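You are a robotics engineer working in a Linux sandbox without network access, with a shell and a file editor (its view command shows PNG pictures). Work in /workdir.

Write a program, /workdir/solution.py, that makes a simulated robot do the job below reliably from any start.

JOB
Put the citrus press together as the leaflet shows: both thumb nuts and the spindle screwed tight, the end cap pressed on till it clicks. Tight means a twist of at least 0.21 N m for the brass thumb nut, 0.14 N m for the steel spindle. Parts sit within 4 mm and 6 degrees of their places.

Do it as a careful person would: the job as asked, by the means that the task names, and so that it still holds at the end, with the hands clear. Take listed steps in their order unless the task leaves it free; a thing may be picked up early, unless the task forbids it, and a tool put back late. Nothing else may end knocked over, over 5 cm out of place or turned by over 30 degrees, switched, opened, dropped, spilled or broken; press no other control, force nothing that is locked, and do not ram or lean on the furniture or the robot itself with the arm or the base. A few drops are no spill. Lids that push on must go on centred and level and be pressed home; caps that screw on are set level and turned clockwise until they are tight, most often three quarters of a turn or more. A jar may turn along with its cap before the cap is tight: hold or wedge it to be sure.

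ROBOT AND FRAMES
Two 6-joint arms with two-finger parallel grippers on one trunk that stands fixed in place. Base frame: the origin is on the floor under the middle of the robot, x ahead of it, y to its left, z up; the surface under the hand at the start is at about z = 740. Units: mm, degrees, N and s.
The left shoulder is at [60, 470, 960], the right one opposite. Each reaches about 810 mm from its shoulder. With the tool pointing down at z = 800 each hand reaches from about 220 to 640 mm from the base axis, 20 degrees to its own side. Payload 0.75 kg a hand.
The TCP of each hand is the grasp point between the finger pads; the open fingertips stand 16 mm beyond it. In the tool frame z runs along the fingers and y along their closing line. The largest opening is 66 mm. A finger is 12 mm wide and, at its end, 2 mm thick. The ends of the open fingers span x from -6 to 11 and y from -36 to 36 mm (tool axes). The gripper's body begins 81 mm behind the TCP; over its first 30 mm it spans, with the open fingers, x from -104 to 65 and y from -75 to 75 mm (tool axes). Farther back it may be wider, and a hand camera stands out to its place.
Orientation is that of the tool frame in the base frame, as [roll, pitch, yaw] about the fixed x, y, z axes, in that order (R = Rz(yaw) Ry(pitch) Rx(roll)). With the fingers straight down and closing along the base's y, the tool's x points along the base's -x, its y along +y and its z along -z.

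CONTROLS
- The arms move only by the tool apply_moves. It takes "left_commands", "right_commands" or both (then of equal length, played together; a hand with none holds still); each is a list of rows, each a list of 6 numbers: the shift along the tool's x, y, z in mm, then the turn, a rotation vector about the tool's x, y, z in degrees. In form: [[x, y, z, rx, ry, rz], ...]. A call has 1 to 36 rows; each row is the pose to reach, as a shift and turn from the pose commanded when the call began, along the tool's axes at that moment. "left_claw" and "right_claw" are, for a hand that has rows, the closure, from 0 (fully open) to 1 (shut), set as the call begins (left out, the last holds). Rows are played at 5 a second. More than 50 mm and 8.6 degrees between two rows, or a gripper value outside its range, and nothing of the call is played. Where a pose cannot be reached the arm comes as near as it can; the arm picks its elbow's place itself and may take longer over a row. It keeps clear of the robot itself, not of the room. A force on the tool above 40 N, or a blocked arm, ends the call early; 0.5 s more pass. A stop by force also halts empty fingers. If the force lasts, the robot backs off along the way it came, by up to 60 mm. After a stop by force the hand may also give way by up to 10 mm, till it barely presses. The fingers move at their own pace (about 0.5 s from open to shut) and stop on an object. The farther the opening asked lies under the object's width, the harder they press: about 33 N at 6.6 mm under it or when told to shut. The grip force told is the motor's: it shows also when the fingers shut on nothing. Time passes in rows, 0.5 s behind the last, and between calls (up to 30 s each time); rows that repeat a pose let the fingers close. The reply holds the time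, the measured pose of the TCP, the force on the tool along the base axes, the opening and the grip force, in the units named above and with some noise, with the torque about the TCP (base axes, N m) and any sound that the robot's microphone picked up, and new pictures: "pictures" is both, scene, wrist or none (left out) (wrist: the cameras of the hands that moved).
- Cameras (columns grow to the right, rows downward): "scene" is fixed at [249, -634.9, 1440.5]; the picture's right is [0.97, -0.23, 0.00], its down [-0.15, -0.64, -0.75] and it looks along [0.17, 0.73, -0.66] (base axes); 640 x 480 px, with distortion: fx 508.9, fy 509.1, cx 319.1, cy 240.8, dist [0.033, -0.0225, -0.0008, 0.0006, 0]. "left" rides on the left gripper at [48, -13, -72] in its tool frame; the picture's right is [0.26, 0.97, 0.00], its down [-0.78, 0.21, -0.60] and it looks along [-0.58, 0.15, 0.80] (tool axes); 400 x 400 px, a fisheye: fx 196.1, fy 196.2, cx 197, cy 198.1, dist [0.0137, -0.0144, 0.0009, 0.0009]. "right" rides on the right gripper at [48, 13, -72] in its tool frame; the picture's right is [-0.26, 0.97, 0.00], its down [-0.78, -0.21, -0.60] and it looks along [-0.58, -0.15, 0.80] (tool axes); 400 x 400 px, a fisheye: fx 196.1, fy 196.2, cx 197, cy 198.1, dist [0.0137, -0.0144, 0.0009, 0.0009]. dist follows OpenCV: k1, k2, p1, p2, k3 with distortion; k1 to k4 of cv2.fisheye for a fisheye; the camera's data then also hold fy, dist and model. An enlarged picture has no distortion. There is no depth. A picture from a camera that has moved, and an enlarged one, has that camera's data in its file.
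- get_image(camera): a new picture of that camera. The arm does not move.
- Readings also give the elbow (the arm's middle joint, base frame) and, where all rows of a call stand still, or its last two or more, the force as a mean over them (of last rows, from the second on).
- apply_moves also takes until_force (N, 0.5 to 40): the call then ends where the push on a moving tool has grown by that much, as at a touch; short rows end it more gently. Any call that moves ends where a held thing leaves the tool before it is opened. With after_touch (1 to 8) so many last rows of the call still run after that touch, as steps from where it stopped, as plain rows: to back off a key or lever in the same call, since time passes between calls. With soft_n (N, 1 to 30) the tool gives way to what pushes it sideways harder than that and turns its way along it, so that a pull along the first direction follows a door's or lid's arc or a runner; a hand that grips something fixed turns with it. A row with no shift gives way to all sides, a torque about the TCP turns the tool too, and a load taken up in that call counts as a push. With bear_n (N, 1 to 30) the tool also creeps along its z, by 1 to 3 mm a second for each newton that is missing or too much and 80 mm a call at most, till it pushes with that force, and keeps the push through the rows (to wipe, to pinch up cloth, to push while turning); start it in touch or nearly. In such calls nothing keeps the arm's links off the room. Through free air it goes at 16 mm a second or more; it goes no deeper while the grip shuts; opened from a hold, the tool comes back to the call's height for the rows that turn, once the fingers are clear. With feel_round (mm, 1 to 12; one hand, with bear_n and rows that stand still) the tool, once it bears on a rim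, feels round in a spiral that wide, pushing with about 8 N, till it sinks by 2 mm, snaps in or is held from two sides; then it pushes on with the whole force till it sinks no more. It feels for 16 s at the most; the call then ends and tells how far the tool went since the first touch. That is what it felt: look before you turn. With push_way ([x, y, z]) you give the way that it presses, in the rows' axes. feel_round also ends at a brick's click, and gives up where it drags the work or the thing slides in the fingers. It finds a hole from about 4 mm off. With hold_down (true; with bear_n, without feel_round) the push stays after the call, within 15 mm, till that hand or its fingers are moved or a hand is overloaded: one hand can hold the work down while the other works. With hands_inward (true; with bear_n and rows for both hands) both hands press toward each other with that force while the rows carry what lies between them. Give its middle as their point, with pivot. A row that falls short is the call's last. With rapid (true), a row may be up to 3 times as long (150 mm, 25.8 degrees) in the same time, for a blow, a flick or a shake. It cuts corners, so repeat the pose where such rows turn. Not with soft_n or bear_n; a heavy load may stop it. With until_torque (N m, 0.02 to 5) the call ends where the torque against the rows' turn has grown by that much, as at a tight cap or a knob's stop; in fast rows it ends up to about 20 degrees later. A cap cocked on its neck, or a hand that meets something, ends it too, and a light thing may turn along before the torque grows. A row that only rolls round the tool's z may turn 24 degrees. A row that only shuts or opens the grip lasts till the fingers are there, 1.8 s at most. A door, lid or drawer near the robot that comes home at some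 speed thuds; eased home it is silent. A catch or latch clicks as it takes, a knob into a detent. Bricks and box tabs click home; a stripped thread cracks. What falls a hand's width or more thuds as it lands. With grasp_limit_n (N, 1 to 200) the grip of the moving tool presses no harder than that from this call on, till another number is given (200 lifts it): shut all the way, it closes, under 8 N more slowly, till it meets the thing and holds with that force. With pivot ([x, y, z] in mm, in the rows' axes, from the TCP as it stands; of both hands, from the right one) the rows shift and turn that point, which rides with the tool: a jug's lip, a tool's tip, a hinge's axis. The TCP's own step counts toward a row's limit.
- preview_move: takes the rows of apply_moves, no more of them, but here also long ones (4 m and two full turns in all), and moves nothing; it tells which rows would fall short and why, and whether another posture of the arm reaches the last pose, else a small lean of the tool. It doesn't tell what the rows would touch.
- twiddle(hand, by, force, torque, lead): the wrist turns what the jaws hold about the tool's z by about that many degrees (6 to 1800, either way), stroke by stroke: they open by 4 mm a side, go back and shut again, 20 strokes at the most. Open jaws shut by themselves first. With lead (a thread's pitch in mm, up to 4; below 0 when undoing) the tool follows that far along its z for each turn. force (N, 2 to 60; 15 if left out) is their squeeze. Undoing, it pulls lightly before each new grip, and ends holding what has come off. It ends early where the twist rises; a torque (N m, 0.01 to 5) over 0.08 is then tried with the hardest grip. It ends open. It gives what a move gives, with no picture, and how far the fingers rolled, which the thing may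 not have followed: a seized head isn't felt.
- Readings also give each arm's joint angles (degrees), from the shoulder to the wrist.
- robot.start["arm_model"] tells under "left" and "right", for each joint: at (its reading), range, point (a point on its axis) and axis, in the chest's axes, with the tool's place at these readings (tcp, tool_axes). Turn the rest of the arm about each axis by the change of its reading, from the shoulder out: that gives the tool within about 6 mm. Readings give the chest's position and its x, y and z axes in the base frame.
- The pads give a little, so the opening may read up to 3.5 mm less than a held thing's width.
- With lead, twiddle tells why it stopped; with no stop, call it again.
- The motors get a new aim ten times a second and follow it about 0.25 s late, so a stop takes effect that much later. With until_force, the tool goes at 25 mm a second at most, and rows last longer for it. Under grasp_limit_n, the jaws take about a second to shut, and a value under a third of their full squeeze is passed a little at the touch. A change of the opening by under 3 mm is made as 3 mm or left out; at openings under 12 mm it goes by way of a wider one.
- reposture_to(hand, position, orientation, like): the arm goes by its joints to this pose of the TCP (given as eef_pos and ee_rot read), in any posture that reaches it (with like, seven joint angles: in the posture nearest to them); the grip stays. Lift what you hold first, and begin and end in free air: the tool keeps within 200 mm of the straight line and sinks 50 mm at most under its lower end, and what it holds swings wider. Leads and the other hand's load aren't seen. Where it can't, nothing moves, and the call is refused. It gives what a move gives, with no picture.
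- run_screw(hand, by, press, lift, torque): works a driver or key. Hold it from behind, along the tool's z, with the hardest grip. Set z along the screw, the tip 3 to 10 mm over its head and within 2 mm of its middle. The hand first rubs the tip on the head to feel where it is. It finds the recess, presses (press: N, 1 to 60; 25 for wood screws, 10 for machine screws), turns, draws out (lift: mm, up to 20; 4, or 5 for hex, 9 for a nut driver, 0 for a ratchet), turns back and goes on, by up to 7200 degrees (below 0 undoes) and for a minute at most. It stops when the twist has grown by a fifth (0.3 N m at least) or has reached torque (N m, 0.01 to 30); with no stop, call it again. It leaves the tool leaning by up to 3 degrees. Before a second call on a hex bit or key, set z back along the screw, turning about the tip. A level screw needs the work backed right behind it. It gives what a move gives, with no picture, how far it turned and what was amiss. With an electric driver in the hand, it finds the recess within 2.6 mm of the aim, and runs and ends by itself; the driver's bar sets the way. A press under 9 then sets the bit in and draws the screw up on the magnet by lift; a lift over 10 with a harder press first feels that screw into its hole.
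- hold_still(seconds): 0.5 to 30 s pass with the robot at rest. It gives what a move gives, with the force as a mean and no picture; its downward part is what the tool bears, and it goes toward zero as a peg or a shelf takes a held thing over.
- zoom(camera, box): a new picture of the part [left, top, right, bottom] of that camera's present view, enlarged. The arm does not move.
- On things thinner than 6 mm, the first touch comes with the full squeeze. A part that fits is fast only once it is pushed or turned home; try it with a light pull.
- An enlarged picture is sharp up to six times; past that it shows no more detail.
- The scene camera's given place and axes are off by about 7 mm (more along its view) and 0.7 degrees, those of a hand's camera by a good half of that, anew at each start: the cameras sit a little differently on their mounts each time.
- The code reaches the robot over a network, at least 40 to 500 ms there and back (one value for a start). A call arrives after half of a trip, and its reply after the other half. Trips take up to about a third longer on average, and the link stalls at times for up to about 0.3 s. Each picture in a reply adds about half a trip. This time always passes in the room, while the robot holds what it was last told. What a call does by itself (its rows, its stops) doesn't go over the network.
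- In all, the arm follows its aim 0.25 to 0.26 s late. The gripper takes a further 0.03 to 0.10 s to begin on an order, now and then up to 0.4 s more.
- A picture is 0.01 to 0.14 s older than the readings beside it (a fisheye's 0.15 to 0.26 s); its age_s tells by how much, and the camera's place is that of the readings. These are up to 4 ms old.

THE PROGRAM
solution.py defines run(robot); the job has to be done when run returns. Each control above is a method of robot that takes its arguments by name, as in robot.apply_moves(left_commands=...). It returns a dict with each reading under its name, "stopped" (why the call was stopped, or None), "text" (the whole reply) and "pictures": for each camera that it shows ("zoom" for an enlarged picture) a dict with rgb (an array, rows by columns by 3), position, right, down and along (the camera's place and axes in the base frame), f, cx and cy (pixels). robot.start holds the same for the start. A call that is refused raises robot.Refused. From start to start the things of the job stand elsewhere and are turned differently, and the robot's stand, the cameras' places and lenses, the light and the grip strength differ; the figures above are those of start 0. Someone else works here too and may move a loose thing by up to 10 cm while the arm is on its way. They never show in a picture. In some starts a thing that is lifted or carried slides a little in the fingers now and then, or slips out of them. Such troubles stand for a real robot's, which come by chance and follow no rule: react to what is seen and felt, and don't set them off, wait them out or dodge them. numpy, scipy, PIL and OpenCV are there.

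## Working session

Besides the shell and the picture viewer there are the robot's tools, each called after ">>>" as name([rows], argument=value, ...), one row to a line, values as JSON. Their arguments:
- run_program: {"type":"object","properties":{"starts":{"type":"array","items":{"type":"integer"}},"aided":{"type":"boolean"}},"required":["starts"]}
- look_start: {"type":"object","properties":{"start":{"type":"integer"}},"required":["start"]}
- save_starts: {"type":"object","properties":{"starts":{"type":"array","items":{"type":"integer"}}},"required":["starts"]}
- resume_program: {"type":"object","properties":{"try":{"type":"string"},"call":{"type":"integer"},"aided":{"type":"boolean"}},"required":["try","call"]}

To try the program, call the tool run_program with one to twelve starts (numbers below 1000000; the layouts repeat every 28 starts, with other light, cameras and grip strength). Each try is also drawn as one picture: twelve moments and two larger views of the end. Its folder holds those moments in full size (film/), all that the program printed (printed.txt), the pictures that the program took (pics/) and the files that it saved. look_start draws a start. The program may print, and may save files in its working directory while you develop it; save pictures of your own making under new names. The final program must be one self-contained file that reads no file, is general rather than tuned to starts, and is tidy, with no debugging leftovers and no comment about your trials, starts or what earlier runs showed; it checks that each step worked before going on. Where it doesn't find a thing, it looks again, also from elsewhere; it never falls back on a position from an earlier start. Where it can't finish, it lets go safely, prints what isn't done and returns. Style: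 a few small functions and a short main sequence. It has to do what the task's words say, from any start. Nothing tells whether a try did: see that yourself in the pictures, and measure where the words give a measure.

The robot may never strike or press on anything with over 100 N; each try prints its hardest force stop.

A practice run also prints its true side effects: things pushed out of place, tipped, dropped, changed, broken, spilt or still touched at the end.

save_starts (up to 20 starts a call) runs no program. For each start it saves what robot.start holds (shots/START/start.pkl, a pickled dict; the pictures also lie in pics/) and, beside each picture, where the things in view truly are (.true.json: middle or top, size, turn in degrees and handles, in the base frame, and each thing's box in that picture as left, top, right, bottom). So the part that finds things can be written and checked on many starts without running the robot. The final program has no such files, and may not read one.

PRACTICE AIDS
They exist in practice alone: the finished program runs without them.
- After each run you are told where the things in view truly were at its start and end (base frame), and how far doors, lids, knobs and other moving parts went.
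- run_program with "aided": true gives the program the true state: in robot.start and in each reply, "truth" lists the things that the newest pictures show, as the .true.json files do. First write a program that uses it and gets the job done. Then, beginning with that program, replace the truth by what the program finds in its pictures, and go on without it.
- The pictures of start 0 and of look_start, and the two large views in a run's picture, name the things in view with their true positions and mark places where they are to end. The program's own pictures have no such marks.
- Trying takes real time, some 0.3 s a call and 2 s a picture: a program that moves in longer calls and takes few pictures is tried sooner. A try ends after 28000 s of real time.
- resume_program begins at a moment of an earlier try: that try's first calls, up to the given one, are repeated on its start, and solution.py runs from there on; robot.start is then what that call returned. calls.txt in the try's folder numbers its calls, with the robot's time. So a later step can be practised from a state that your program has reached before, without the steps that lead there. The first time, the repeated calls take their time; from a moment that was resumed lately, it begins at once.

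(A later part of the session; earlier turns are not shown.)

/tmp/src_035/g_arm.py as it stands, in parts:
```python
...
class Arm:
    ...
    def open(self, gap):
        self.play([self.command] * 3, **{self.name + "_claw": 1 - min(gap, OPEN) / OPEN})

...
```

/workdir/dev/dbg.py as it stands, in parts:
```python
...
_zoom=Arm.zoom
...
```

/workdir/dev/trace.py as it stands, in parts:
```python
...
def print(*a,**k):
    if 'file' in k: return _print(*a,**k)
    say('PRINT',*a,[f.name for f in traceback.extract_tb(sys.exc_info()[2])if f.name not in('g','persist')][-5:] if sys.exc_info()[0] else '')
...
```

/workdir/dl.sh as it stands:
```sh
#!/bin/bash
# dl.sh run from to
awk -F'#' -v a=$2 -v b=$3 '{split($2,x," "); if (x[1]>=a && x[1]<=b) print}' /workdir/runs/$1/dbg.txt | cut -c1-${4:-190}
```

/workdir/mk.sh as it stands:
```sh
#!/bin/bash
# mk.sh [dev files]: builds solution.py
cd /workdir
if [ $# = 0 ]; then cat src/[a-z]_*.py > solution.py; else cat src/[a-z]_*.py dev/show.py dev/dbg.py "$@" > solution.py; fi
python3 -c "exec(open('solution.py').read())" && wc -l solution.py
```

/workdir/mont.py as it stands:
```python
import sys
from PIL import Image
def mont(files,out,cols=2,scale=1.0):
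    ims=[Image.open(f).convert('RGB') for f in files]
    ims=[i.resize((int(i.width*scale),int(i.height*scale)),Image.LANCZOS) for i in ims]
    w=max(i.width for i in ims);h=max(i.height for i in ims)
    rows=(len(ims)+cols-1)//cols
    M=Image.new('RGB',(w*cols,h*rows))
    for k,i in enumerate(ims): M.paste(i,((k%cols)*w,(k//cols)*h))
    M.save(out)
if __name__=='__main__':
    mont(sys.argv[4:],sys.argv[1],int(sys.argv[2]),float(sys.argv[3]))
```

>>> run_program(starts=[14,24,25,29,33,27])

```text
start 14: the program ran to its end; ended at 1711 s after 1043 calls; force stops 2, the hardest at 45 N; side effects: cp bracket is still touched; cp sleeve0 does not stay where it was left; cp dish does not stay where it was left; picture: runs/037_start14/film.png
truly, at the start (base frame, mm): press base middle [500.0, 97.0, 857.0], turned 178.0 degrees; black drip dish middle [645.0, 324.0, 747.0], turned 90.0 degrees; juice beaker middle [619.0, 241.0, 770.0], turned 57.0 degrees; wide red bracket middle [504.0, 354.0, 744.0], turned 82.0 degrees; juice cone middle [304.0, 10.0, 754.0], turned 119.0 degrees; brass pip sieve middle [317.0, 131.0, 748.0], turned -91.0 degrees; ribbed reamer middle [365.0, -254.0, 757.0], turned 172.0 degrees; black sleeve middle [309.0, -169.0, 782.0], turned -126.0 degrees; return spring middle [352.0, -109.0, 767.0], turned 70.0 degrees; black sleeve middle [660.0, -243.0, 782.0], turned 164.0 degrees; return spring middle [308.0, -234.0, 767.0], turned -63.0 degrees; domed press plate middle [377.0, 331.0, 751.0], turned -95.0 degrees; narrow red bridge middle [296.0, 371.0, 747.0], turned -92.0 degrees; black handwheel middle [358.0, 12.0, 746.0], turned -8.0 degrees; brass thumb nut middle [527.0, -16.0, 747.0], turned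 13.0 degrees; brass thumb nut middle [526.0, 202.0, 747.0], turned -61.0 degrees
truly, at the end (base frame, mm): press base middle [456.0, 360.0, 871.0], turned 43.0 degrees; black drip dish middle [441.0, 383.0, 779.0], turned -102.0 degrees; juice beaker middle [447.0, 375.0, 804.0], turned -106.0 degrees; wide red bracket middle [462.0, 351.0, 902.0], turned 44.0 degrees; juice cone middle [304.0, 10.0, 754.0], turned 119.0 degrees; brass pip sieve middle [619.0, 424.0, 748.0], turned -46.0 degrees; ribbed reamer middle [365.0, -254.0, 757.0], turned 172.0 degrees; black sleeve middle [489.0, 413.0, 821.0], turned 130.0 degrees; return spring middle [352.0, -109.0, 767.0], turned 70.0 degrees; black sleeve middle [405.0, 333.0, 816.0], turned 59.0 degrees; return spring middle [308.0, -234.0, 767.0], turned -63.0 degrees; domed press plate middle [368.0, 359.0, 751.0], turned -92.0 degrees; narrow red bridge middle [296.0, 371.0, 747.0], turned -92.0 degrees; black handwheel middle [358.0, 12.0, 746.0], turned -8.0 degrees; brass thumb nut middle [527.0, -16.0, 747.0], turned 13.0 degrees; brass thumb nut middle [526.0, 202.0, 747.0], turned -61.0 degrees

start 24: the program ran to its end; ended at 1726 s after 1144 calls; force stops 2, the hardest at 47 N; side effects: none; picture: runs/037_start24/film.png
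truly, at the start (base frame, mm): press base middle [495.0, -33.0, 857.0], turned -179.0 degrees; black drip dish middle [490.0, 362.0, 747.0], turned -1.0 degrees; juice beaker middle [657.0, 263.0, 770.0], turned -141.0 degrees; wide red bracket middle [489.0, 234.0, 744.0], turned 89.0 degrees; juice cone middle [304.0, -33.0, 754.0], turned -32.0 degrees; brass pip sieve middle [319.0, -141.0, 748.0], turned -1.0 degrees; ribbed reamer middle [298.0, -314.0, 757.0], turned -101.0 degrees; black sleeve middle [620.0, 139.0, 782.0], turned 64.0 degrees; return spring middle [431.0, 125.0, 767.0], turned -47.0 degrees; black sleeve middle [304.0, -235.0, 782.0], turned -10.0 degrees; return spring middle [354.0, -255.0, 767.0], turned 139.0 degrees; domed press plate middle [394.0, 294.0, 751.0], turned -81.0 degrees; narrow red bridge middle [295.0, 301.0, 747.0], turned -93.0 degrees; black handwheel middle [357.0, 12.0, 746.0], turned 91.0 degrees; brass thumb nut middle [342.0, 157.0, 747.0], turned 168.0 degrees; brass thumb nut middle [564.0, 110.0, 747.0], turned 46.0 degrees
truly, at the end (base frame, mm): press base middle [360.0, 91.0, 857.0], turned -164.0 degrees; black drip dish middle [359.0, 89.0, 764.0], turned -26.0 degrees; juice beaker middle [657.0, 263.0, 770.0], turned -141.0 degrees; wide red bracket middle [489.0, 234.0, 744.0], turned 89.0 degrees; juice cone middle [295.0, -76.0, 754.0], turned -17.0 degrees; brass pip sieve middle [319.0, -141.0, 748.0], turned -1.0 degrees; ribbed reamer middle [298.0, -314.0, 757.0], turned -101.0 degrees; black sleeve middle [620.0, 139.0, 782.0], turned 64.0 degrees; return spring middle [588.0, 389.0, 767.0], turned -18.0 degrees; black sleeve middle [304.0, -235.0, 782.0], turned -10.0 degrees; return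 spring middle [354.0, -255.0, 767.0], turned 139.0 degrees; domed press plate middle [394.0, 294.0, 751.0], turned -81.0 degrees; narrow red bridge middle [294.0, 299.0, 747.0], turned -92.0 degrees; black handwheel middle [575.0, 244.0, 746.0], turned 122.0 degrees; brass thumb nut middle [588.0, 319.0, 747.0], turned -176.0 degrees; brass thumb nut middle [564.0, 110.0, 747.0], turned 46.0 degrees

start 25: the program ran to its end; ended at 3226 s after 2059 calls; force stops 0; side effects: none; picture: runs/037_start25/film.png
truly, at the start (base frame, mm): press base middle [478.0, -35.0, 857.0], turned -94.0 degrees; black drip dish middle [614.0, 312.0, 747.0], turned 149.0 degrees; juice beaker middle [607.0, 163.0, 770.0], turned -168.0 degrees; wide red bracket middle [506.0, 188.0, 744.0], turned -98.0 degrees; juice cone middle [647.0, -312.0, 754.0], turned 24.0 degrees; brass pip sieve middle [344.0, -279.0, 748.0], turned -88.0 degrees; ribbed reamer middle [269.0, -278.0, 757.0], turned 6.0 degrees; black sleeve middle [321.0, -346.0, 782.0], turned -141.0 degrees; return spring middle [342.0, -47.0, 767.0], turned 59.0 degrees; black sleeve middle [417.0, -151.0, 782.0], turned 96.0 degrees; return spring middle [595.0, -119.0, 767.0], turned 79.0 degrees; domed press plate middle [387.0, 269.0, 751.0], turned -88.0 degrees; narrow red bridge middle [319.0, 64.0, 747.0], turned 59.0 degrees; black handwheel middle [333.0, -188.0, 746.0], turned -42.0 degrees; brass thumb nut middle [286.0, 272.0, 747.0], turned -112.0 degrees; brass thumb nut middle [587.0, -38.0, 747.0], turned 46.0 degrees
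truly, at the end (base frame, mm): press base middle [398.0, 105.0, 857.0], turned -92.0 degrees; black drip dish middle [398.0, 104.0, 761.0], turned -176.0 degrees; juice beaker middle [399.0, 104.0, 788.0], turned -124.0 degrees; wide red bracket middle [399.0, 105.0, 849.0], turned 88.0 degrees; juice cone middle [398.0, 104.0, 847.0], turned 83.0 degrees; brass pip sieve middle [398.0, 105.0, 863.0], turned 3.0 degrees; ribbed reamer middle [399.0, 105.0, 881.0], turned 81.0 degrees; black sleeve middle [396.0, 48.0, 802.0], turned 8.0 degrees; return spring middle [401.0, 163.0, 880.0], turned 35.0 degrees; black sleeve middle [401.0, 163.0, 802.0], turned 83.0 degrees; return spring middle [396.0, 47.0, 880.0], turned 110.0 degrees; domed press plate middle [399.0, 105.0, 919.0], turned -93.0 degrees; narrow red bridge middle [398.0, 105.0, 954.0], turned 88.0 degrees; black handwheel middle [333.0, -188.0, 746.0], turned -42.0 degrees; brass thumb nut middle [286.0, 272.0, 747.0], turned -112.0 degrees; brass thumb nut middle [587.0, -38.0, 747.0], turned 46.0 degrees

start 29: the program ran to its end; ended at 1377 s after 947 calls; force stops 2, the hardest at 48 N; side effects: cp bracket is still touched; picture: runs/037_start29/film.png
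truly, at the start (base frame, mm): press base middle [449.0, 123.0, 857.0], turned -88.0 degrees; black drip dish middle [628.0, 314.0, 747.0], turned -85.0 degrees; juice beaker middle [708.0, 296.0, 770.0], turned 82.0 degrees; wide red bracket middle [539.0, 308.0, 744.0], turned -92.0 degrees; juice cone middle [352.0, -39.0, 754.0], turned -156.0 degrees; brass pip sieve middle [295.0, -163.0, 748.0], turned -110.0 degrees; ribbed reamer middle [314.0, -246.0, 757.0], turned -56.0 degrees; black sleeve middle [642.0, -131.0, 782.0], turned 98.0 degrees; return spring middle [519.0, -287.0, 767.0], turned 11.0 degrees; black sleeve middle [548.0, -28.0, 782.0], turned 60.0 degrees; return spring middle [385.0, -222.0, 767.0], turned 22.0 degrees; domed press plate middle [381.0, 322.0, 751.0], turned -88.0 degrees; narrow red bridge middle [299.0, 342.0, 747.0], turned -78.0 degrees; black handwheel middle [336.0, 193.0, 746.0], turned 79.0 degrees; brass thumb nut middle [357.0, 115.0, 747.0], turned 83.0 degrees; brass thumb nut middle [546.0, 162.0, 747.0], turned 58.0 degrees
truly, at the end (base frame, mm): press base middle [384.0, 114.0, 963.0], turned -102.0 degrees; black drip dish middle [353.0, 122.0, 871.0], turned -115.0 degrees; juice beaker middle [364.0, 120.0, 896.0], turned 68.0 degrees; wide red bracket middle [419.0, 108.0, 1063.0], turned 77.0 degrees; juice cone middle [352.0, -39.0, 754.0], turned -156.0 degrees; brass pip sieve middle [295.0, -163.0, 748.0], turned -110.0 degrees; ribbed reamer middle [314.0, -246.0, 757.0], turned -56.0 degrees; black sleeve middle [354.0, 63.0, 910.0], turned 149.0 degrees; return spring middle [519.0, -287.0, 767.0], turned 11.0 degrees; black sleeve middle [378.0, 176.0, 912.0], turned -43.0 degrees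; return spring middle [385.0, -222.0, 767.0], turned 22.0 degrees; domed press plate middle [381.0, 322.0, 751.0], turned -88.0 degrees; narrow red bridge middle [299.0, 342.0, 747.0], turned -78.0 degrees; black handwheel middle [286.0, 183.0, 746.0], turned 65.0 degrees; brass thumb nut middle [446.0, 450.0, 747.0], turned 82.0 degrees; brass thumb nut middle [546.0, 162.0, 747.0], turned 58.0 degrees

start 33: the program ran to its end; ended at 2867 s after 1883 calls; force stops 1, the hardest at 42 N; side effects: none; picture: runs/037_start33/film.png
truly, at the start (base frame, mm): press base middle [483.0, -44.0, 857.0], turned -87.0 degrees; black drip dish middle [612.0, 225.0, 747.0], turned -18.0 degrees; juice beaker middle [595.0, -20.0, 770.0], turned 14.0 degrees; wide red bracket middle [522.0, 145.0, 744.0], turned 97.0 degrees; juice cone middle [608.0, -125.0, 754.0], turned -61.0 degrees; brass pip sieve middle [353.0, -89.0, 748.0], turned 94.0 degrees; ribbed reamer middle [289.0, -262.0, 757.0], turned -54.0 degrees; black sleeve middle [358.0, -402.0, 782.0], turned -31.0 degrees; return spring middle [343.0, -322.0, 767.0], turned -109.0 degrees; black sleeve middle [689.0, -133.0, 782.0], turned -149.0 degrees; return spring middle [366.0, -168.0, 767.0], turned 3.0 degrees; domed press plate middle [394.0, 192.0, 751.0], turned -90.0 degrees; narrow red bridge middle [274.0, 137.0, 747.0], turned 93.0 degrees; black handwheel middle [303.0, 0.0, 746.0], turned -68.0 degrees; brass thumb nut middle [647.0, 80.0, 747.0], turned 108.0 degrees; brass thumb nut middle [381.0, 29.0, 747.0], turned 6.0 degrees
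truly, at the end (base frame, mm): press base middle [475.0, 210.0, 857.0], turned -99.0 degrees; black drip dish middle [476.0, 209.0, 761.0], turned 27.0 degrees; juice beaker middle [477.0, 208.0, 788.0], turned 35.0 degrees; wide red bracket middle [475.0, 210.0, 849.0], turned 81.0 degrees; juice cone middle [475.0, 208.0, 847.0], turned -40.0 degrees; brass pip sieve middle [475.0, 209.0, 863.0], turned 175.0 degrees; ribbed reamer middle [475.0, 209.0, 881.0], turned -3.0 degrees; black sleeve middle [484.0, 267.0, 802.0], turned 50.0 degrees; return spring middle [466.0, 152.0, 880.0], turned -45.0 degrees; black sleeve middle [466.0, 152.0, 802.0], turned -97.0 degrees; return spring middle [484.0, 267.0, 880.0], turned 23.0 degrees; domed press plate middle [475.0, 209.0, 919.0], turned 81.0 degrees; narrow red bridge middle [475.0, 210.0, 954.0], turned 81.0 degrees; black handwheel middle [303.0, 0.0, 746.0], turned -68.0 degrees; brass thumb nut middle [275.0, -75.0, 747.0], turned 33.0 degrees; brass thumb nut middle [381.0, 29.0, 747.0], turned 6.0 degrees

start 27: the program ran to its end; ended at 3128 s after 2228 calls; force stops 0; side effects: none; picture: runs/037_start27/film.png
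truly, at the start (base frame, mm): press base middle [490.0, -34.0, 857.0], turned -90.0 degrees; black drip dish middle [627.0, 293.0, 747.0], turned -169.0 degrees; juice beaker middle [622.0, 158.0, 770.0], turned 91.0 degrees; wide red bracket middle [486.0, 187.0, 744.0], turned -95.0 degrees; juice cone middle [351.0, -164.0, 754.0], turned -6.0 degrees; brass pip sieve middle [271.0, -239.0, 748.0], turned -172.0 degrees; ribbed reamer middle [309.0, -340.0, 757.0], turned -48.0 degrees; black sleeve middle [596.0, 47.0, 782.0], turned 154.0 degrees; return spring middle [340.0, -96.0, 767.0], turned -53.0 degrees; black sleeve middle [394.0, -37.0, 782.0], turned 14.0 degrees; return spring middle [597.0, -106.0, 767.0], turned -36.0 degrees; domed press plate middle [396.0, 166.0, 751.0], turned -87.0 degrees; narrow red bridge middle [308.0, 233.0, 747.0], turned -103.0 degrees; black handwheel middle [281.0, 23.0, 746.0], turned -18.0 degrees; brass thumb nut middle [447.0, 321.0, 747.0], turned -126.0 degrees; brass thumb nut middle [395.0, 27.0, 747.0], turned -29.0 degrees
truly, at the end (base frame, mm): press base middle [400.0, 105.0, 857.0], turned -137.0 degrees; black drip dish middle [401.0, 105.0, 761.0], turned 122.0 degrees; juice beaker middle [401.0, 105.0, 788.0], turned 105.0 degrees; wide red bracket middle [400.0, 105.0, 849.0], turned -137.0 degrees; juice cone middle [399.0, 105.0, 847.0], turned -71.0 degrees; brass pip sieve middle [400.0, 106.0, 863.0], turned -129.0 degrees; ribbed reamer middle [400.0, 105.0, 881.0], turned -6.0 degrees; black sleeve middle [444.0, 145.0, 802.0], turned 108.0 degrees; return spring middle [442.0, 144.0, 880.0], turned -40.0 degrees; black sleeve middle [358.0, 67.0, 802.0], turned 73.0 degrees;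 return spring middle [358.0, 66.0, 880.0], turned 7.0 degrees; domed press plate middle [401.0, 106.0, 919.0], turned 43.0 degrees; narrow red bridge middle [418.0, 93.0, 949.0], turned 65.0 degrees; black handwheel middle [552.0, 331.0, 746.0], turned 86.0 degrees; brass thumb nut middle [447.0, 321.0, 747.0], turned -126.0 degrees; brass thumb nut middle [372.0, 345.0, 747.0], turned 27.0 degrees
```

```bash
cd /workdir; ./mk.sh dev/trace.py; python3 sm.py 037 | cut -c1-420; grep -h TRIAL runs/037*/dbg.txt | sed 's/.*TRIAL //' | sort | awk '{$1=$1};1'; grep -h FEEL runs/037*/dbg.txt | cut -c1-330 | head -8
```

```text
2373 solution.py
== 037_start14 sieve:l0 towed [424 147] -17 towed [395 142] -8 dish:l45 (STOP#283) OK beake:l60 
  799.0 #414 Trouble: the beaker is not where it was [put_in, fetch, pick, approach, confirm]
   beake:l50 ~ OK sleev:r55 OK sleev:r55 ~ OK brack:l10 (STOP#674) 
  1166.3 #674 Trouble: stopped in row 5 (left hand): the held thing left the tool; the commanded pose is now the measured one [go, go, follow, follow, play]
   brack:l10 (STOP#858) ~ 
  1648.0 #1006 Trouble: the left arm cannot go there in a straight line [put_in, pass_gate, pass_gate, go, go]
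   (STOP#1018) 
  1670.3 #1018 Trouble: stopped in row 6 (left hand): the force on the tool passed its limit at 45 N (the readings are from after the stop); the commanded pose is now the measured one [go, go, follow, follow, play]
   (STOP#1020) (STOP#1023) 
  1678.5 #1023 Trouble: stopped in row 4 (left hand): the arm was blocked; the commanded pose is now the measured one [travel, fly, follow, follow, play]
   (STOP#1027) 
  1684.1 #1027 Trouble: stopped in row 3 (left hand): the arm was blocked; the commanded pose is now the measured one [travel, fly, follow, follow, play]
   (STOP#1031) 
  1689.6 #1031 Trouble: stopped in row 3 (left hand): the arm was blocked; the commanded pose is now the measured one [travel, fly, follow, follow, play]
   (STOP#1035) 
  1695.0 #1035 Trouble: stopped in row 3 (left hand): the force on the tool passed its limit at 40 N (the readings are from after the stop); the commanded pose is now the measured one [travel, fly, follow, follow, play]
   (STOP#1039) 
  1710.7 #1043 Given up (too many tries). Not done: bracket, juice cone, pip sieve, reamer, spring, spring, press plate, bridge [run]
   | 1710.7 s, real 2106 s cpu 494 s 265 MB
== 037_start24 sprin:l35 cone:r0 nut:l0 handw:l25 (STOP#238) towed [456 -1] 24 towed [406 41] -11 towed [372 85] 14 dish:l45 (STOP#360) (STOP#386) (STOP#444) (STOP#489) 
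  936.9 #489 Trouble: stopped in row 4 (left hand): the force on the tool passed its limit at 47 N (the readings are from after the stop); the commanded pose is now the measured one [go, go, follow, follow, play]
   dish:l45 (STOP#613) 
  1091.4 #613 Trouble: stopped in row 19 (left hand): the held thing left the tool; the commanded pose is now the measured one [go, go, follow, follow, play]
   MISSING ['drip dish'] dish:l45 
  1218.9 #710 Trouble: the drip dish is not where it was [put_in, fetch, pick, approach, confirm]
   dish:l45 (seated false) (seated false) 
  1369.7 #844 Trouble: the drip dish does not sit in its place [put_in, release, inspect]
   dish:l45 
  1484.5 #943 Trouble: the drip dish is not where it was [put_in, fetch, pick, approach, confirm]
   dish:l45 
  1597.2 #1038 Trouble: the drip dish is not where it was [put_in, fetch, pick, approach, confirm]
   dish:l45 
  1709.3 #1137 Trouble: the drip dish is not where it was [put_in, fetch, pick, approach, confirm]
   
  1726.3 #1144 Given up (too many tries). Not done: drip dish, beaker, sleeve, sleeve, bracket, juice cone, pip sieve, reamer, spring, spring, press plate, bridge [run]
   | 1726.3 s, real 1513 s cpu 132 s 268 MB
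== 037_start25 plate:l0 cap:l0 brack:l0 bridg:l0 towed [441 43] -75 towed [396 110] -96 dish:l45 (STOP#369) (STOP#477) 
  930.5 #536 Trouble: the drip dish does not go in [put_in, pass_gate, pass_gate]
   dish:l45 OK beake:l60 OK sleev:l55 ~ OK sleev:r55 OK brack:l10 ~ ~ OK cone:r25 cone:l45 OK sieve:r0 sieve:l45 OK reame:r0 reame:l35 OK sprin:l35 (seated false) (seated false) 
  2286.3 #1385 Trouble: the spring does not sit in its place [put_in, release, inspect]
   (seated true ) OK sprin:r35 OK plate:l0 (STOP#1604) 
  2547.2 #1604 Trouble: stopped in row 6 (left hand): the held thing left the tool; the commanded pose is now the measured one [go, go, follow, follow, play]
   MISSING ['press plate'] plate:l0 ~ ~ OK bridg:l0 (STOP#2014) ~ ~ OK 
  3225.0 #2059 The press is put together. 
   | 3225.0 s, real 3716 s cpu 214 s 269 MB
== 037_start27 MISSING ['spindle'] plate:l0 brack:l0 nut:l0 
  225.9 #175 Trouble: the thumb nut is not where it was [bring_base_near, set_down, pick, approach, confirm]
   nut:l0 towed [483 77] -90 plate:r25 towed [427 101] -122 towed [401 105] -138 dish:l45 OK beake:l50 OK sleev:l55 ~ OK sleev:r62 ~ OK brack:l10 (STOP#796) (STOP#828) ~ OK cone:l35 cone:l0 OK handw:l0 sieve:r0 sieve:l0 OK reame:r0 reame:l0 OK sprin:l35 OK sprin:r35 OK plate:l25 (STOP#1367) 
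  2040.2 #1367 Trouble: stopped in row 4 (left hand): the held thing left the tool; the commanded pose is now the measured one [go, go, follow, follow, play]
   MISSING ['press plate'] OK bridg:l0 (STOP#1510) (STOP#1549) (STOP#1585) (STOP#1654) 
  2517.5 #1654 Trouble: stopped in row 6 (left hand): the held thing left the tool; the commanded pose is now the measured one [go, go, follow, follow, play]
   MISSING ['bridge'] MISSING ['bridge'] 
  2615.1 #1752 Trouble: the bridge was not found [put_in, fetch]
   MISSING ['bridge'] MISSING ['bridge'] 
  2713.4 #1846 Trouble: the bridge was not found [put_in, fetch]
   MISSING ['bridge'] MISSING ['bridge'] 
  2811.4 #1939 Trouble: the bridge was not found [put_in, fetch]
   MISSING ['bridge'] MISSING ['bridge'] 
  2909.3 #2034 Trouble: the bridge was not found [put_in, fetch]
   MISSING ['bridge'] MISSING ['bridge'] 
  3006.6 #2128 Trouble: the bridge was not found [put_in, fetch]
   MISSING ['bridge'] MISSING ['bridge'] 
  3106.7 #2220 Trouble: the bridge was not found [put_in, fetch]
   
  3127.9 #2228 Given up (too many tries). Not done: bridge [run]
   | 3127.9 s, real 3333 s cpu 272 s 265 MB
== 037_start29 nut:l0 handw:l0 towed [409 117] -111 dish:l45 (STOP#224) (STOP#270) 
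  368.4 #270 Trouble: stopped in row 3 (left hand): the force on the tool passed its limit at 48 N (the readings are from after the stop); the commanded pose is now the measured one [go, go, follow, follow, play]
   dish:l45 OK beake:l60 OK sleev:l62 
  614.0 #475 Trouble: the left hand stays 6 mm off its aim [put_in, fetch, pick, approach, steer]
   sleev:l55 ~ OK sleev:r62 ~ OK brack:l10 (STOP#763) (STOP#831) (STOP#900) 
  1324.3 #918 Trouble: the bracket is not in the fingers as it was [put_in, pass_gate, pass_gate, watch]
   
  1330.6 #922 Trouble: there is no place to put the bracket down [get_clear]
   
  1330.6 #924 Trouble: there is no place to put the bracket down [get_clear]
   (STOP#927) 
  1344.1 #927 Trouble: stopped in row 5 (left hand): the arm was blocked; the commanded pose is now the measured one [travel, fly, follow, follow, play]
   (STOP#931) 
  1350.1 #931 Trouble: stopped in row 5 (left hand): the arm was blocked; the commanded pose is now the measured one [travel, fly, follow, follow, play]
   (STOP#935) 
  1356.0 #935 Trouble: stopped in row 5 (left hand): the arm was blocked; the commanded pose is now the measured one [travel, fly, follow, follow, play]
   (STOP#939) 
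  1362.0 #939 Trouble: stopped in row 5 (left hand): the force on the tool passed its limit at 40 N (the readings are from after the stop); the commanded pose is now the measured one [travel, fly, follow, follow, play]
   
  1377.2 #947 Given up (too many tries). Not done: bracket, juice cone, pip sieve, reamer, spring, spring, press plate, bridge [run]
   | 1377.2 s, real 1548 s cpu 131 s 259 MB
== 037_start33 plate:l0 
  128.4 #125 Trouble: the press plate is not where it was [bring_base_near, set_down, pick, approach, confirm]
   brack:l0 cap:l0 nut:l38 towed [488 60] -95 towed [479 162] -91 towed [474 207] -97 dish:l45 (STOP#523) 
  674.4 #523 Trouble: stopped in row 5 (left hand): the force on the tool passed its limit at 42 N (the readings are from after the stop); the commanded pose is now the measured one [go, go, follow, follow, play]
   dish:l45 OK beake:l60 OK sleev:r0 sleev:l62 ~ OK sleev:r62 OK brack:l10 ~ ~ OK cone:r25 cone:l45 OK sieve:l45 OK reame:r0 reame:l35 OK sprin:l55 OK sprin:r35 sprin:l35 OK plate:l25 (STOP#1484) (STOP#1555) ~ ~ OK bridg:l0 (STOP#1726) (STOP#1796) (STOP#1829) ~ OK 
  2866.1 #1883 The press is put together. 
   | 2866.1 s, real 3693 s cpu 175 s 269 MB
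bracket [ 0.05 -1.78] 0.3 A2:d A35:d feel:d light35:d light5:1 tap:0
bracket [ 0.43 -1.06] 1.0 A2:d A35:d feel:d light35:d light5:d tap:d
bracket [ 1. -0.15] 0.2 A2:1 A35:d feel:d light35:1 light5:d tap:d
bracket [ 1.77 -0.98] 0.1 A2:0 A35:0 feel:1 light35:0 light5:0 tap:d
bracket [ 1.96 -0.11] -1.4 A2:1 A35:0 feel:1 light35:0 light5:1 tap:d
bracket [-0.33 -1.38] 0.7 A2:d A35:d feel:d light35:d light5:d tap:d
bracket [-0.4 1.29] 0.5 A2:0 A35:1 feel:1 light35:0 light5:1 tap:d
bracket [-0.45 0.98] -1.5 A2:d A35:1 feel:d light35:d light5:d tap:d
bracket [-0.78 1.32] 1.0 A2:d A35:d feel:d light35:d light5:1 tap:d
bracket [-0.81 -0.96] 0.2 A2:d A35:1 feel:1 light35:d light5:d tap:d
bracket [-0.88 -0.68] 0.4 A2:1 A35:1 feel:d light35:1 light5:d tap:d
bracket [-0.92 -1.91] 0.2 A2:0 A35:0 feel:0 light35:0 light5:0 tap:1
bracket [-1.18 0.37] -1.0 A2:0 A35:0 feel:1 light35:1 light5:1 tap:0
bracket [-1.45 0.7 ] 0.4 A2:d A35:1 feel:d light35:d light5:1 tap:0
bracket [-1.79 1.16] -0.1 A2:0 A35:0 feel:d light35:d light5:d tap:1
bracket [-2.08 0.1 ] -0.8 A2:0 A35:0 feel:0 light35:1 light5:0 tap:0
bracket [0.02 1.52] 0.8 A2:d A35:d feel:d light35:d light5:d tap:d
bracket [0.03 1.01] 1.8 A2:0 A35:1 feel:1 light35:0 light5:1 tap:0
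bracket [0.74 1.6 ] -0.0 A2:0 A35:0 feel:1 light35:0 light5:0 tap:0
bracket [1.01 0.18] -0.1 A2:d A35:d feel:1 light35:d light5:d tap:1
bracket [1.01 0.78] 0.4 A2:d A35:1 feel:1 light35:0 light5:1 tap:0
bracket [1.04 1.29] -0.1 A2:1 A35:1 feel:d light35:1 light5:1 tap:1
bracket [1.63 1.39] -0.2 A2:d A35:1 feel:1 light35:1 light5:1 tap:1
bracket [1.72 0.02] 1.2 A2:0 A35:0 feel:1 light35:0 light5:d tap:0
bracket [2.11 0.36] 0.1 A2:0 A35:1 feel:1 light35:1 light5:1 tap:1
bridge [ 0.89 -1.71] -0.2 A2:d A35:1 feel:d light35:1 light5:0 tap:0
bridge [ 1.08 -0.79] 0.4 A2:0 A35:1 feel:d light35:1 light5:1 tap:1
bridge [ 1.36 -0.41] -0.2 A2:0 A35:1 feel:d light35:0 light5:d tap:d
bridge [-0.35 -1.47] 0.9 A2:d A35:1 feel:d light35:1 light5:d tap:1
bridge [-0.42 -1.5 ] -1.2 A2:0 A35:d feel:d light35:d light5:d tap:d
bridge [-1.16 0.58] 0.3 A2:0 A35:1 feel:1 light35:1 light5:1 tap:0
bridge [-1.26 1.43] -0.3 A2:d A35:1 feel:1 light35:1 light5:1 tap:0
bridge [-1.35 -0.42] 0.3 A2:d A35:1 feel:1 light35:1 light5:d tap:1
bridge [0.46 2. ] -0.3 A2:1 A35:0 feel:1 light35:0 light5:0 tap:0
bridge [0.5 1.5] -0.6 A2:1 A35:1 feel:1 light35:1 light5:0 tap:0
bridge [0.54 0.89] -0.1 A2:1 A35:1 feel:1 light35:d light5:d tap:1
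bridge [0.76 1.82] 0.6 A2:1 A35:1 feel:1 light35:1 light5:0 tap:0
bridge [0.88 0.5 ] -1.4 A2:1 A35:1 feel:d light35:1 light5:1 tap:0
bridge [1.85 0.27] -0.8 A2:1 A35:1 feel:d light35:d light5:1 tap:1
dish [ 0.11 -1.18] 0.4 A2:0 A35:0 feel:1 light35:1 light5:1 tap:0
dish [ 0.8 -0.74] -0.1 A2:d A35:d feel:d light35:d light5:d tap:d
dish [ 0.82 -1.79] -0.5 A2:d A35:1 feel:d light35:d light5:d tap:d
dish [ 0.91 -1.22] 0.9 A2:0 A35:1 feel:1 light35:1 light5:1 tap:0
dish [ 1.44 -0.27] 0.7 A2:d A35:d feel:d light35:d light5:d tap:d
dish [-0.24 1.27] 1.4 A2:d A35:d feel:d light35:d light5:1 tap:0
dish [-0.26 1.49] 1.3 A2:0 A35:0 feel:1 light35:1 light5:1 tap:0
dish [-0.51 1.57] 0.2 A2:0 A35:1 feel:1 light35:0 light5:1 tap:0
dish [-0.53 1.48] 1.5 A2:d A35:1 feel:1 light35:d light5:1 tap:d
dish [-0.86 1.15] 1.0 A2:0 A35:d feel:d light35:1 light5:d tap:1
dish [-0.94 1.23] -1.0 A2:0 A35:d feel:d light35:1 light5:d tap:d
dish [-1.07 -1.22] 0.1 A2:d A35:d feel:d light35:d light5:d tap:d
dish [-1.18 0.23] -2.2 A2:d A35:d feel:d light35:d light5:d tap:1
dish [-1.47 -0.93] 0.3 A2:d A35:d feel:d light35:d light5:1 tap:d
dish [-1.48 -0.18] -0.4 A2:d A35:d feel:d light35:d light5:d tap:d
dish [-1.77 -0.77] -0.7 A2:0 A35:0 feel:1 light35:1 light5:1 tap:0
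dish [-2.02 -0.54] 2.1 A2:0 A35:1 feel:1 light35:1 light5:1 tap:0
dish [0.92 0.68] -0.9 A2:d A35:0 feel:d light35:d light5:d tap:1
dish [1.26 0.04] 0.0 A2:0 A35:0 feel:1 light35:0 light5:0 tap:0
dish [1.31 0.48] 0.2 A2:d A35:0 feel:d light35:1 light5:d tap:1
dish [1.68 0.15] -0.4 A2:0 A35:d feel:1 light35:1 light5:d tap:0
dish [1.68 0.98] 0.2 A2:d A35:0 feel:0 light35:0 light5:0 tap:d
dish [1.74 1.13] -0.3 A2:d A35:d feel:d light35:d light5:d tap:d
dish [1.92 0.37] 0.3 A2:d A35:0 feel:1 light35:d light5:d tap:d
plate [ 0.99 -1.44] 1.1 A2:d A35:d feel:d light35:d light5:d tap:d
plate [ 1.57 -1.01] -0.1 A2:0 A35:0 feel:0 light35:0 light5:0 tap:0
plate [-0.8 1.25] 0.0 A2:d A35:1 feel:1 light35:1 light5:1 tap:0
plate [-0.97 1.47] 0.0 A2:d A35:d feel:d light35:d light5:1 tap:d
plate [-1.63 0.6 ] 0.5 A2:d A35:d feel:d light35:d light5:d tap:d
plate [-1.82 0.2 ] -1.0 A2:1 A35:0 feel:d light35:1 light5:d tap:1
plate [1.23 0.99] -0.2 A2:0 A35:d feel:0 light35:0 light5:d tap:1
plate [1.61 1.07] 1.1 A2:0 A35:0 feel:1 light35:0 light5:0 tap:0
 514.5 #283    FEEL ['the left tool went since the first touch: [-1.5, -0.7, -6.0]', 'stopped in row 3 (left hand): it sank and bears again, or is held from two sides; the commanded pose is now the measured one']
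 678.0 #355    FEEL ['the left tool went since the first touch: [0.7, 1.8, -4.6]']
 752.2 #386    FEEL ['the left tool went since the first touch: [-1.1, 0.5, -0.2]']
1423.0 #858    FEEL ['the left tool went since the first touch: [-1.4, -0.1, -65.5]', 'stopped in row 3 (left hand): it sank and bears again, or is held from two sides; the commanded pose is now the measured one']
 637.5 #360    FEEL ['the left tool went since the first touch: [-1.2, 7.2, -6.6]', 'stops so far: 2, the hardest at 41 N', 'stopped in row 3 (left hand): the force on the tool passed its limit at 41 N (the readings are from after the stop); the commanded pose is now the measured one']
 708.1 #386    FEEL ['the left tool went since the first touch: [-4.0, 4.4, -4.0]', 'stops so far: 2, the hardest at 41 N', 'stopped in row 3 (left hand): it sank and bears again, or is held from two sides; the commanded pose is now the measured one']
 822.1 #444    FEEL ['the left tool went since the first touch: [-2.8, 6.2, -6.7]', 'stops so far: 2, the hardest at 41 N', 'stopped in row 3 (left hand): it sank and bears again, or is held from two sides; the commanded pose is now the measured one']
 930.7 #485    FEEL ['the left tool went since the first touch: [-1.8, 6.7, -6.4]', 'stops so far: 2, the hardest at 41 N']
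```

```bash
cd /workdir; for f in runs/03[23679]_*/dbg.txt; do grep -B3 "STOPPED.*held thing" $f | grep -v -E "^--" | grep -E "go |follow|ROLL|STOPPED|held gap|look" | cut -c1-110 | sed "s|^|$(echo $f | cut -d/ -f2 | sed s/_start/:/) |" | awk '/STOPPED/{print p; print "      ->",$0} !/STOPPED/{p=$0}' | cut -c1-125; done | grep -v -E "^032:12" | head -70
```

```text
      -> 032:12 1920.0 #1080 apply_moves STOPPED stopped in row 3 (left hand): the held thing left the tool; the commanded po
      -> 032:12 2089.2 #1203 apply_moves STOPPED stopped in row 3 (left hand): the held thing left the tool; the commanded po
      -> 032:12 2236.9 #1312 apply_moves STOPPED stopped in row 3 (left hand): the held thing left the tool; the commanded po
      -> 032:12 2759.6 #1624 apply_moves STOPPED stopped in row 3 (left hand): the held thing left the tool; the commanded po
      -> 032:12 2919.1 #1737 apply_moves STOPPED stopped in row 3 (left hand): the held thing left the tool; the commanded po
032:6  985.0 #731     go l by [0.8 0.3 1. ] err [-0.6  0.1 -0.4] 0.17 F [-2. -0. -1.] 
      -> 032:6  988.3 #733 apply_moves STOPPED stopped in row 3 (left hand): the held thing left the tool; the commanded pose
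032:6 1158.0 #894   look l r91 nut 0.92 n52 s0.4; plate 0.69 n279 s1.2
      -> 032:6 1160.0 #895 apply_moves STOPPED stopped in row 5 (left hand): the held thing left the tool; the commanded pose
032:6 1325.9 #1053   held gap 29.6 in hand [ 2.08  0.18  1.08 -0.09 -0.17  0.  ]
      -> 032:6 1328.6 #1054 apply_moves STOPPED stopped in row 6 (left hand): the held thing left the tool; the commanded pos
032:9  203.0 #130     go l by [  0.3   0.3 -22.6] err [-0.3 -0.1 -0.1] 0.21 F [-2.  3.  1.] 
      -> 032:9  206.5 #132 apply_moves STOPPED stopped in row 4 (left hand): the held thing left the tool; the commanded pose
032:9 1338.9 #861     go r by [ 0.  0. 15.] err [-1.1 -0.1 -0.7] 0.25 F [ 0. -0. -3.] 
      -> 032:9 1340.5 #862 apply_moves STOPPED stopped in row 4 (right hand): the held thing left the tool; the commanded pos
033:13  826.0 #548   held gap 57.5 in hand [-0.73  0.07 -0.01 -0.38  0.13  0.27]
      -> 033:13  830.5 #549 apply_moves STOPPED stopped in row 15 (left hand): the held thing left the tool; the commanded po
033:13 2238.6 #1456   ROLL 20 twist 0.04 lag 0.7 20.0 12.6 [-6.5, 1.4, 0.8]
      -> 033:13 2240.4 #1457 apply_moves STOPPED stopped in row 3 (left hand): the held thing left the tool; the commanded po
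033:14 1489.5 #912     go r by [ 0.  0. 15.] err [-1.5 -1.3 -2.8] 0.36 F [ 4.  6. -4.] 
      -> 033:14 1491.0 #913 apply_moves STOPPED stopped in row 4 (right hand): the held thing left the tool; the commanded po
033:20  226.1 #159     go l by [ 0.  0. 15.] err [ 0.1 -0.3  0.9] 0.19 F [ 0. -0. -3.] 
      -> 033:20  228.0 #160 apply_moves STOPPED stopped in row 5 (left hand): the held thing left the tool; the commanded pos
033:20 1424.9 #852   held gap 52.8 in hand [ 0.17  0.19 -0.53 -0.02 -0.05  0.02]
      -> 033:20 1428.6 #853 apply_moves STOPPED stopped in row 10 (right hand): the held thing left the tool; the commanded p
033:22  902.5 #579   held gap 57.2 in hand [ 1.47  0.1  -0.33  0.06 -0.2   0.01]
      -> 033:22  906.1 #580 apply_moves STOPPED stopped in row 8 (left hand): the held thing left the tool; the commanded pos
033:22 1886.7 #1223   look r r32 base 0.83 n122 s0.7; plate 0.51 n250 s1.0
      -> 033:22 1892.3 #1224 apply_moves STOPPED stopped in row 7 (left hand): the held thing left the tool; the commanded po
033:22 2216.7 #1451     go l by [ 0.  0. 15.] err [-0.8  0.9 -1.3] 0.23 F [-1. -0. -4.] 
      -> 033:22 2218.6 #1452 apply_moves STOPPED stopped in row 5 (left hand): the held thing left the tool; the commanded po
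033:23  866.3 #483   look r r39 base 0.56 n218 s1.0; dish 0.87 n181 s0.8
      -> 033:23  872.3 #484 apply_moves STOPPED stopped in row 15 (left hand): the held thing left the tool; the commanded po
036:14 2843.8 #1876     go l by [ 0.  0. 15.] err [-0.6  0.5  0.2] 0.19 F [ 2. -5. -4.] 
      -> 036:14 2845.3 #1877 apply_moves STOPPED stopped in row 5 (left hand): the held thing left the tool; the commanded po
036:20 1242.0 #839     go l by [ 0.  0. 15.] err [0.4 0.5 0.1] 0.24 F [-0. -0. -3.] 
      -> 036:20 1242.6 #840 apply_moves STOPPED stopped in row 1 (left hand): the held thing left the tool; the commanded pos
036:24  252.8 #178     go l by [  0.4   0.3 -18.4] err [-0.4 -0.3 -0.7] 0.15 F [-3.  3.  2.] 
      -> 036:24  256.4 #180 apply_moves STOPPED stopped in row 4 (left hand): the held thing left the tool; the commanded pos
036:29 1214.1 #935     go l by [ -0.8   0.9 -30.4] err [ 0.8 -0.5  0.5] 0.32 F [ 1. -1.  1.] 
      -> 036:29 1217.1 #937 apply_moves STOPPED stopped in row 3 (left hand): the held thing left the tool; the commanded pos
037:14 1164.6 #673     go l by [ 0.  0. 15.] err [-0.8 -1.3 -1.6] 0.36 F [ 0. -0. -5.] 
      -> 037:14 1166.3 #674 apply_moves STOPPED stopped in row 5 (left hand): the held thing left the tool; the commanded pos
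037:24 1085.2 #612   look r r39 base 0.75 n177 s1.4; dish 0.64 n263 s1.8
      -> 037:24 1091.4 #613 apply_moves STOPPED stopped in row 19 (left hand): the held thing left the tool; the commanded po
037:25 2538.9 #1600   look r r32 base 0.56 n105 s2.1; spring 0.65 n93 s0.4; X plate 0.32 n428 s1.0
      -> 037:25 2547.2 #1604 apply_moves STOPPED stopped in row 6 (left hand): the held thing left the tool; the commanded po
037:27 2033.3 #1363   look r r32 base 0.66 n110 s0.2; reamer 0.76 n84 s1.9; plate 0.59 n308 s1.5; spring 0.63 n129 s2
      -> 037:27 2040.2 #1367 apply_moves STOPPED stopped in row 4 (left hand): the held thing left the tool; the commanded po
037:27 2512.0 #1651   look r r32 base 0.61 n126 s0.2; bridge 0.82 n339 s1.2
      -> 037:27 2517.5 #1654 apply_moves STOPPED stopped in row 6 (left hand): the held thing left the tool; the commanded po
```

```bash
cd /workdir; ./dl.sh 037_start24 596 945 230 | grep -v -E " cal |follow" | cut -c1-230 | head -64; ls runs/037_start24/film runs/037_start27/film
```

```text
1067.6 #598   look l r51 dish 0.82 n345 s2.6
1069.9 #600   look l r51 dish 0.78 n354 s1.7
1079.3 #607   look l r51 dish 0.75 n316 s0.6
1079.3 #607   held gap 54.9 in hand [-0.12  0.04  0.62  0.02  0.56 -0.02]
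1085.2 #610   look l r51 base 0.73 n196 s2.1; dish 0.77 n313 s1.9
1085.2 #611   look l r39 dish 0.63 n500 s1.8
1085.2 #612   look r r39 base 0.75 n177 s1.4; dish 0.64 n263 s1.8
1091.4 #613 apply_moves STOPPED stopped in row 19 (left hand): the held thing left the tool; the commanded pose is now the measured one
1180.7 #698 base(368,90,0) sleev(629,135,0) bridg(305,300,-0) sleev(308,-235,0) brack(499,232,-0) rack(508,-221,-0) handw(585,241,-0) cap(563,170,-0) cone(301,-76,0) nut(599,315,-0) sieve(324,-142,0) reame(301,-315,0) sprin(600,38
1203.3 #705 SEARCHED PRESS
1203.3 #705 base(368,90,0) sleev(629,135,0) bridg(305,300,-0) sleev(308,-235,0) brack(499,232,-0) rack(508,-221,-0) handw(585,241,-0) cap(563,170,-0) cone(301,-76,0) nut(599,315,-0) sieve(324,-142,0) reame(301,-315,0) sprin(601,38
1203.3 #705 PICK drip dish left [367.  90.] -> [368.  90. 755.] tilt 45 cost 7.9
1218.9 #710   look l r51 
1218.9 #710   look l r65 
1218.9 #710 PRINT Trouble: the drip dish is not where it was ['put_in', 'fetch', 'pick', 'approach', 'confirm']
1302.2 #799 base(368,90,0) sleev(629,135,-0) bridg(305,299,-0) sleev(307,-235,0) brack(498,231,0) rack(508,-221,-0) handw(585,241,-0) cap(563,170,-0) cone(301,-76,0) nut(599,315,-0) sieve(324,-142,-0) reame(301,-315,0) sprin(601,3
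1317.2 #804 PICK drip dish left [369.  91.] -> [368.  90. 755.] tilt 45 cost 7.8
1324.7 #808   look l r51 base 0.76 n452 s2.5; dish 0.72 n378 s1.1
1328.5 #810   look l r51 base 0.61 n253 s1.7; dish 0.74 n423 s3.4
1338.8 #816   look l r51 base 0.57 n218 s1.1; dish 0.79 n352 s1.0
1338.8 #816   held gap 56.1 in hand [ 0.98  0.07  0.97 -0.43 -0.35 -0.42]
1343.5 #819   look l r51 base 0.84 n174 s1.1; dish 0.74 n372 s0.3
1343.5 #820   look l r39 dish 0.70 n553 s0.5
1343.5 #821   look r r39 base 0.76 n166 s1.5; dish 0.71 n185 s1.6
1350.1 #823   look l r39 base 0.70 n243 s2.5; dish 0.70 n529 s0.4
1350.1 #824   look r r39 base 0.78 n666 s1.7; dish 0.80 n229 s2.7
1354.4 #827   look l r39 base 0.72 n239 s1.8; dish 0.70 n531 s3.2
1354.4 #828   look r r39 base 0.87 n591 s1.3; dish 0.93 n205 s3.5
1354.4 #828  gate 20 drip dish offset [ 3.85 -2.53  6.03] [-1.19 -3.66 -2.53]
1357.1 #830   look l r39 base 0.54 n201 s1.4; dish 0.71 n533 s3.0
1357.1 #831   look r r39 base 0.87 n590 s1.0; dish 0.93 n209 s3.7
1369.7 #837   look l r53 base 0.79 n648 s1.2; dish 0.81 n234 s0.6
1369.7 #838   look r r53 base 0.91 n642 s0.9; dish 0.95 n243 s0.2
1369.7 #840   support 0.47
1369.7 #840   support 0.85
1369.7 #840  LOOKS_SEATED False drip dish offset [3.26 2.75 6.87] [-1.33 -2.98  2.75]
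1369.7 #841   look l r53 base 0.81 n656 s0.7; dish 0.82 n233 s0.1
1369.7 #842   look r r53 base 0.92 n630 s0.5; dish 0.95 n241 s0.2
1369.7 #844   support 0.46
1369.7 #844   support 0.86
1369.7 #844  LOOKS_SEATED False drip dish offset [3.16 2.76 6.86] [-1.27 -2.9   2.76]
1369.7 #844 PRINT Trouble: the drip dish does not sit in its place ['put_in', 'release', 'inspect']
1455.0 #931 base(368,90,0) sleev(629,135,0) bridg(305,299,0) sleev(308,-235,0) brack(499,232,-0) rack(508,-221,-0) handw(585,241,-0) cap(563,170,-0) cone(300,-76,0) nut(599,315,0) sieve(324,-142,0) reame(301,-315,0) sprin(601,386,
1470.2 #936 PICK drip dish left [367.  88.] -> [368.  90. 755.] tilt 45 cost 7.6
1484.5 #942   look l r51 base 1.00 n314 s1.4
1484.5 #943   look l r65 base 0.96 n350 s1.3
1484.5 #943 PRINT Trouble: the drip dish is not where it was ['put_in', 'fetch', 'pick', 'approach', 'confirm']
runs/037_start24/film:
00_0s.png
01_52s.png
02_93s.png
03_179s.png
04_254s.png
05_408s.png
06_567s.png
07_836s.png
08_980s.png
09_1211s.png
10_1414s.png
11_1726s.png

runs/037_start27/film:
00_0s.png
01_69s.png
02_146s.png
03_308s.png
04_483s.png
05_819s.png
06_1012s.png
07_1383s.png
08_1703s.png
09_2321s.png
10_2713s.png
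11_3128s.png
```

```bash
cd /workdir; ./dl.sh 037_start27 1640 1660 200 | cut -c1-200; ./dl.sh 037_start27 1738 1753 100; python3 - <<'E'
import glob,cv2
L=[l.split() for l in open('runs/037_start27/calls.txt')]
z=[int(l[0]) for l in L if l[3]=='zoom']
F=sorted(glob.glob('runs/037_start27/pics/*_zoom.png'),key=lambda f:int(f.split('/')[-1].split('_')[0]))
print(' '.join(f for n,f in zip(z,F) if 1746<=n<=1752),file=open('/tmp/f','w'))
E
python3 mont.py /tmp/m.png 2 1.0 $(cat /tmp/f); cat /tmp/f
```

```text
2512.0 #1647 TRIAL bridge [ 1.36 -0.41] -0.2 A2:0 A35:1 feel:d light35:0 light5:d tap:d
2512.0 #1648   look l r32 bridge 0.96 n367 s1.6
2512.0 #1649   look l r32 base 0.80 n26 s1.2; bridge 0.91 n166 s1.6
2512.0 #1650   look r r32 base 0.61 n65 s0.7; bridge 0.82 n303 s1.9; plate 0.44 n160 s1.4
2512.0 #1651   look r r32 base 0.61 n126 s0.2; bridge 0.82 n339 s1.2
2517.5 #1654 apply_moves STOPPED stopped in row 6 (left hand): the held thing left the tool; the commanded pose is now the measured one
2517.5 #1654 PRINT Trouble: stopped in row 6 (left hand): the held thing left the tool; the commanded pose is now the measured one ['go', 'go', 'follow', 'follow', 'play']
2592.8 #1744 base(401,105,0) sleev(445,144,20) reame(400,105,125) sleev(358,66,19) brack(401,104,105
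2615.1 #1752 SEARCHED PRESS
2615.1 #1752 base(401,105,0) sleev(445,144,20) reame(400,105,125) sleev(358,66,19) brack(401,104,105
2615.1 #1752 PRINT Trouble: the bridge was not found ['put_in', 'fetch']
runs/037_start27/pics/1823_zoom.png runs/037_start27/pics/1824_zoom.png
```

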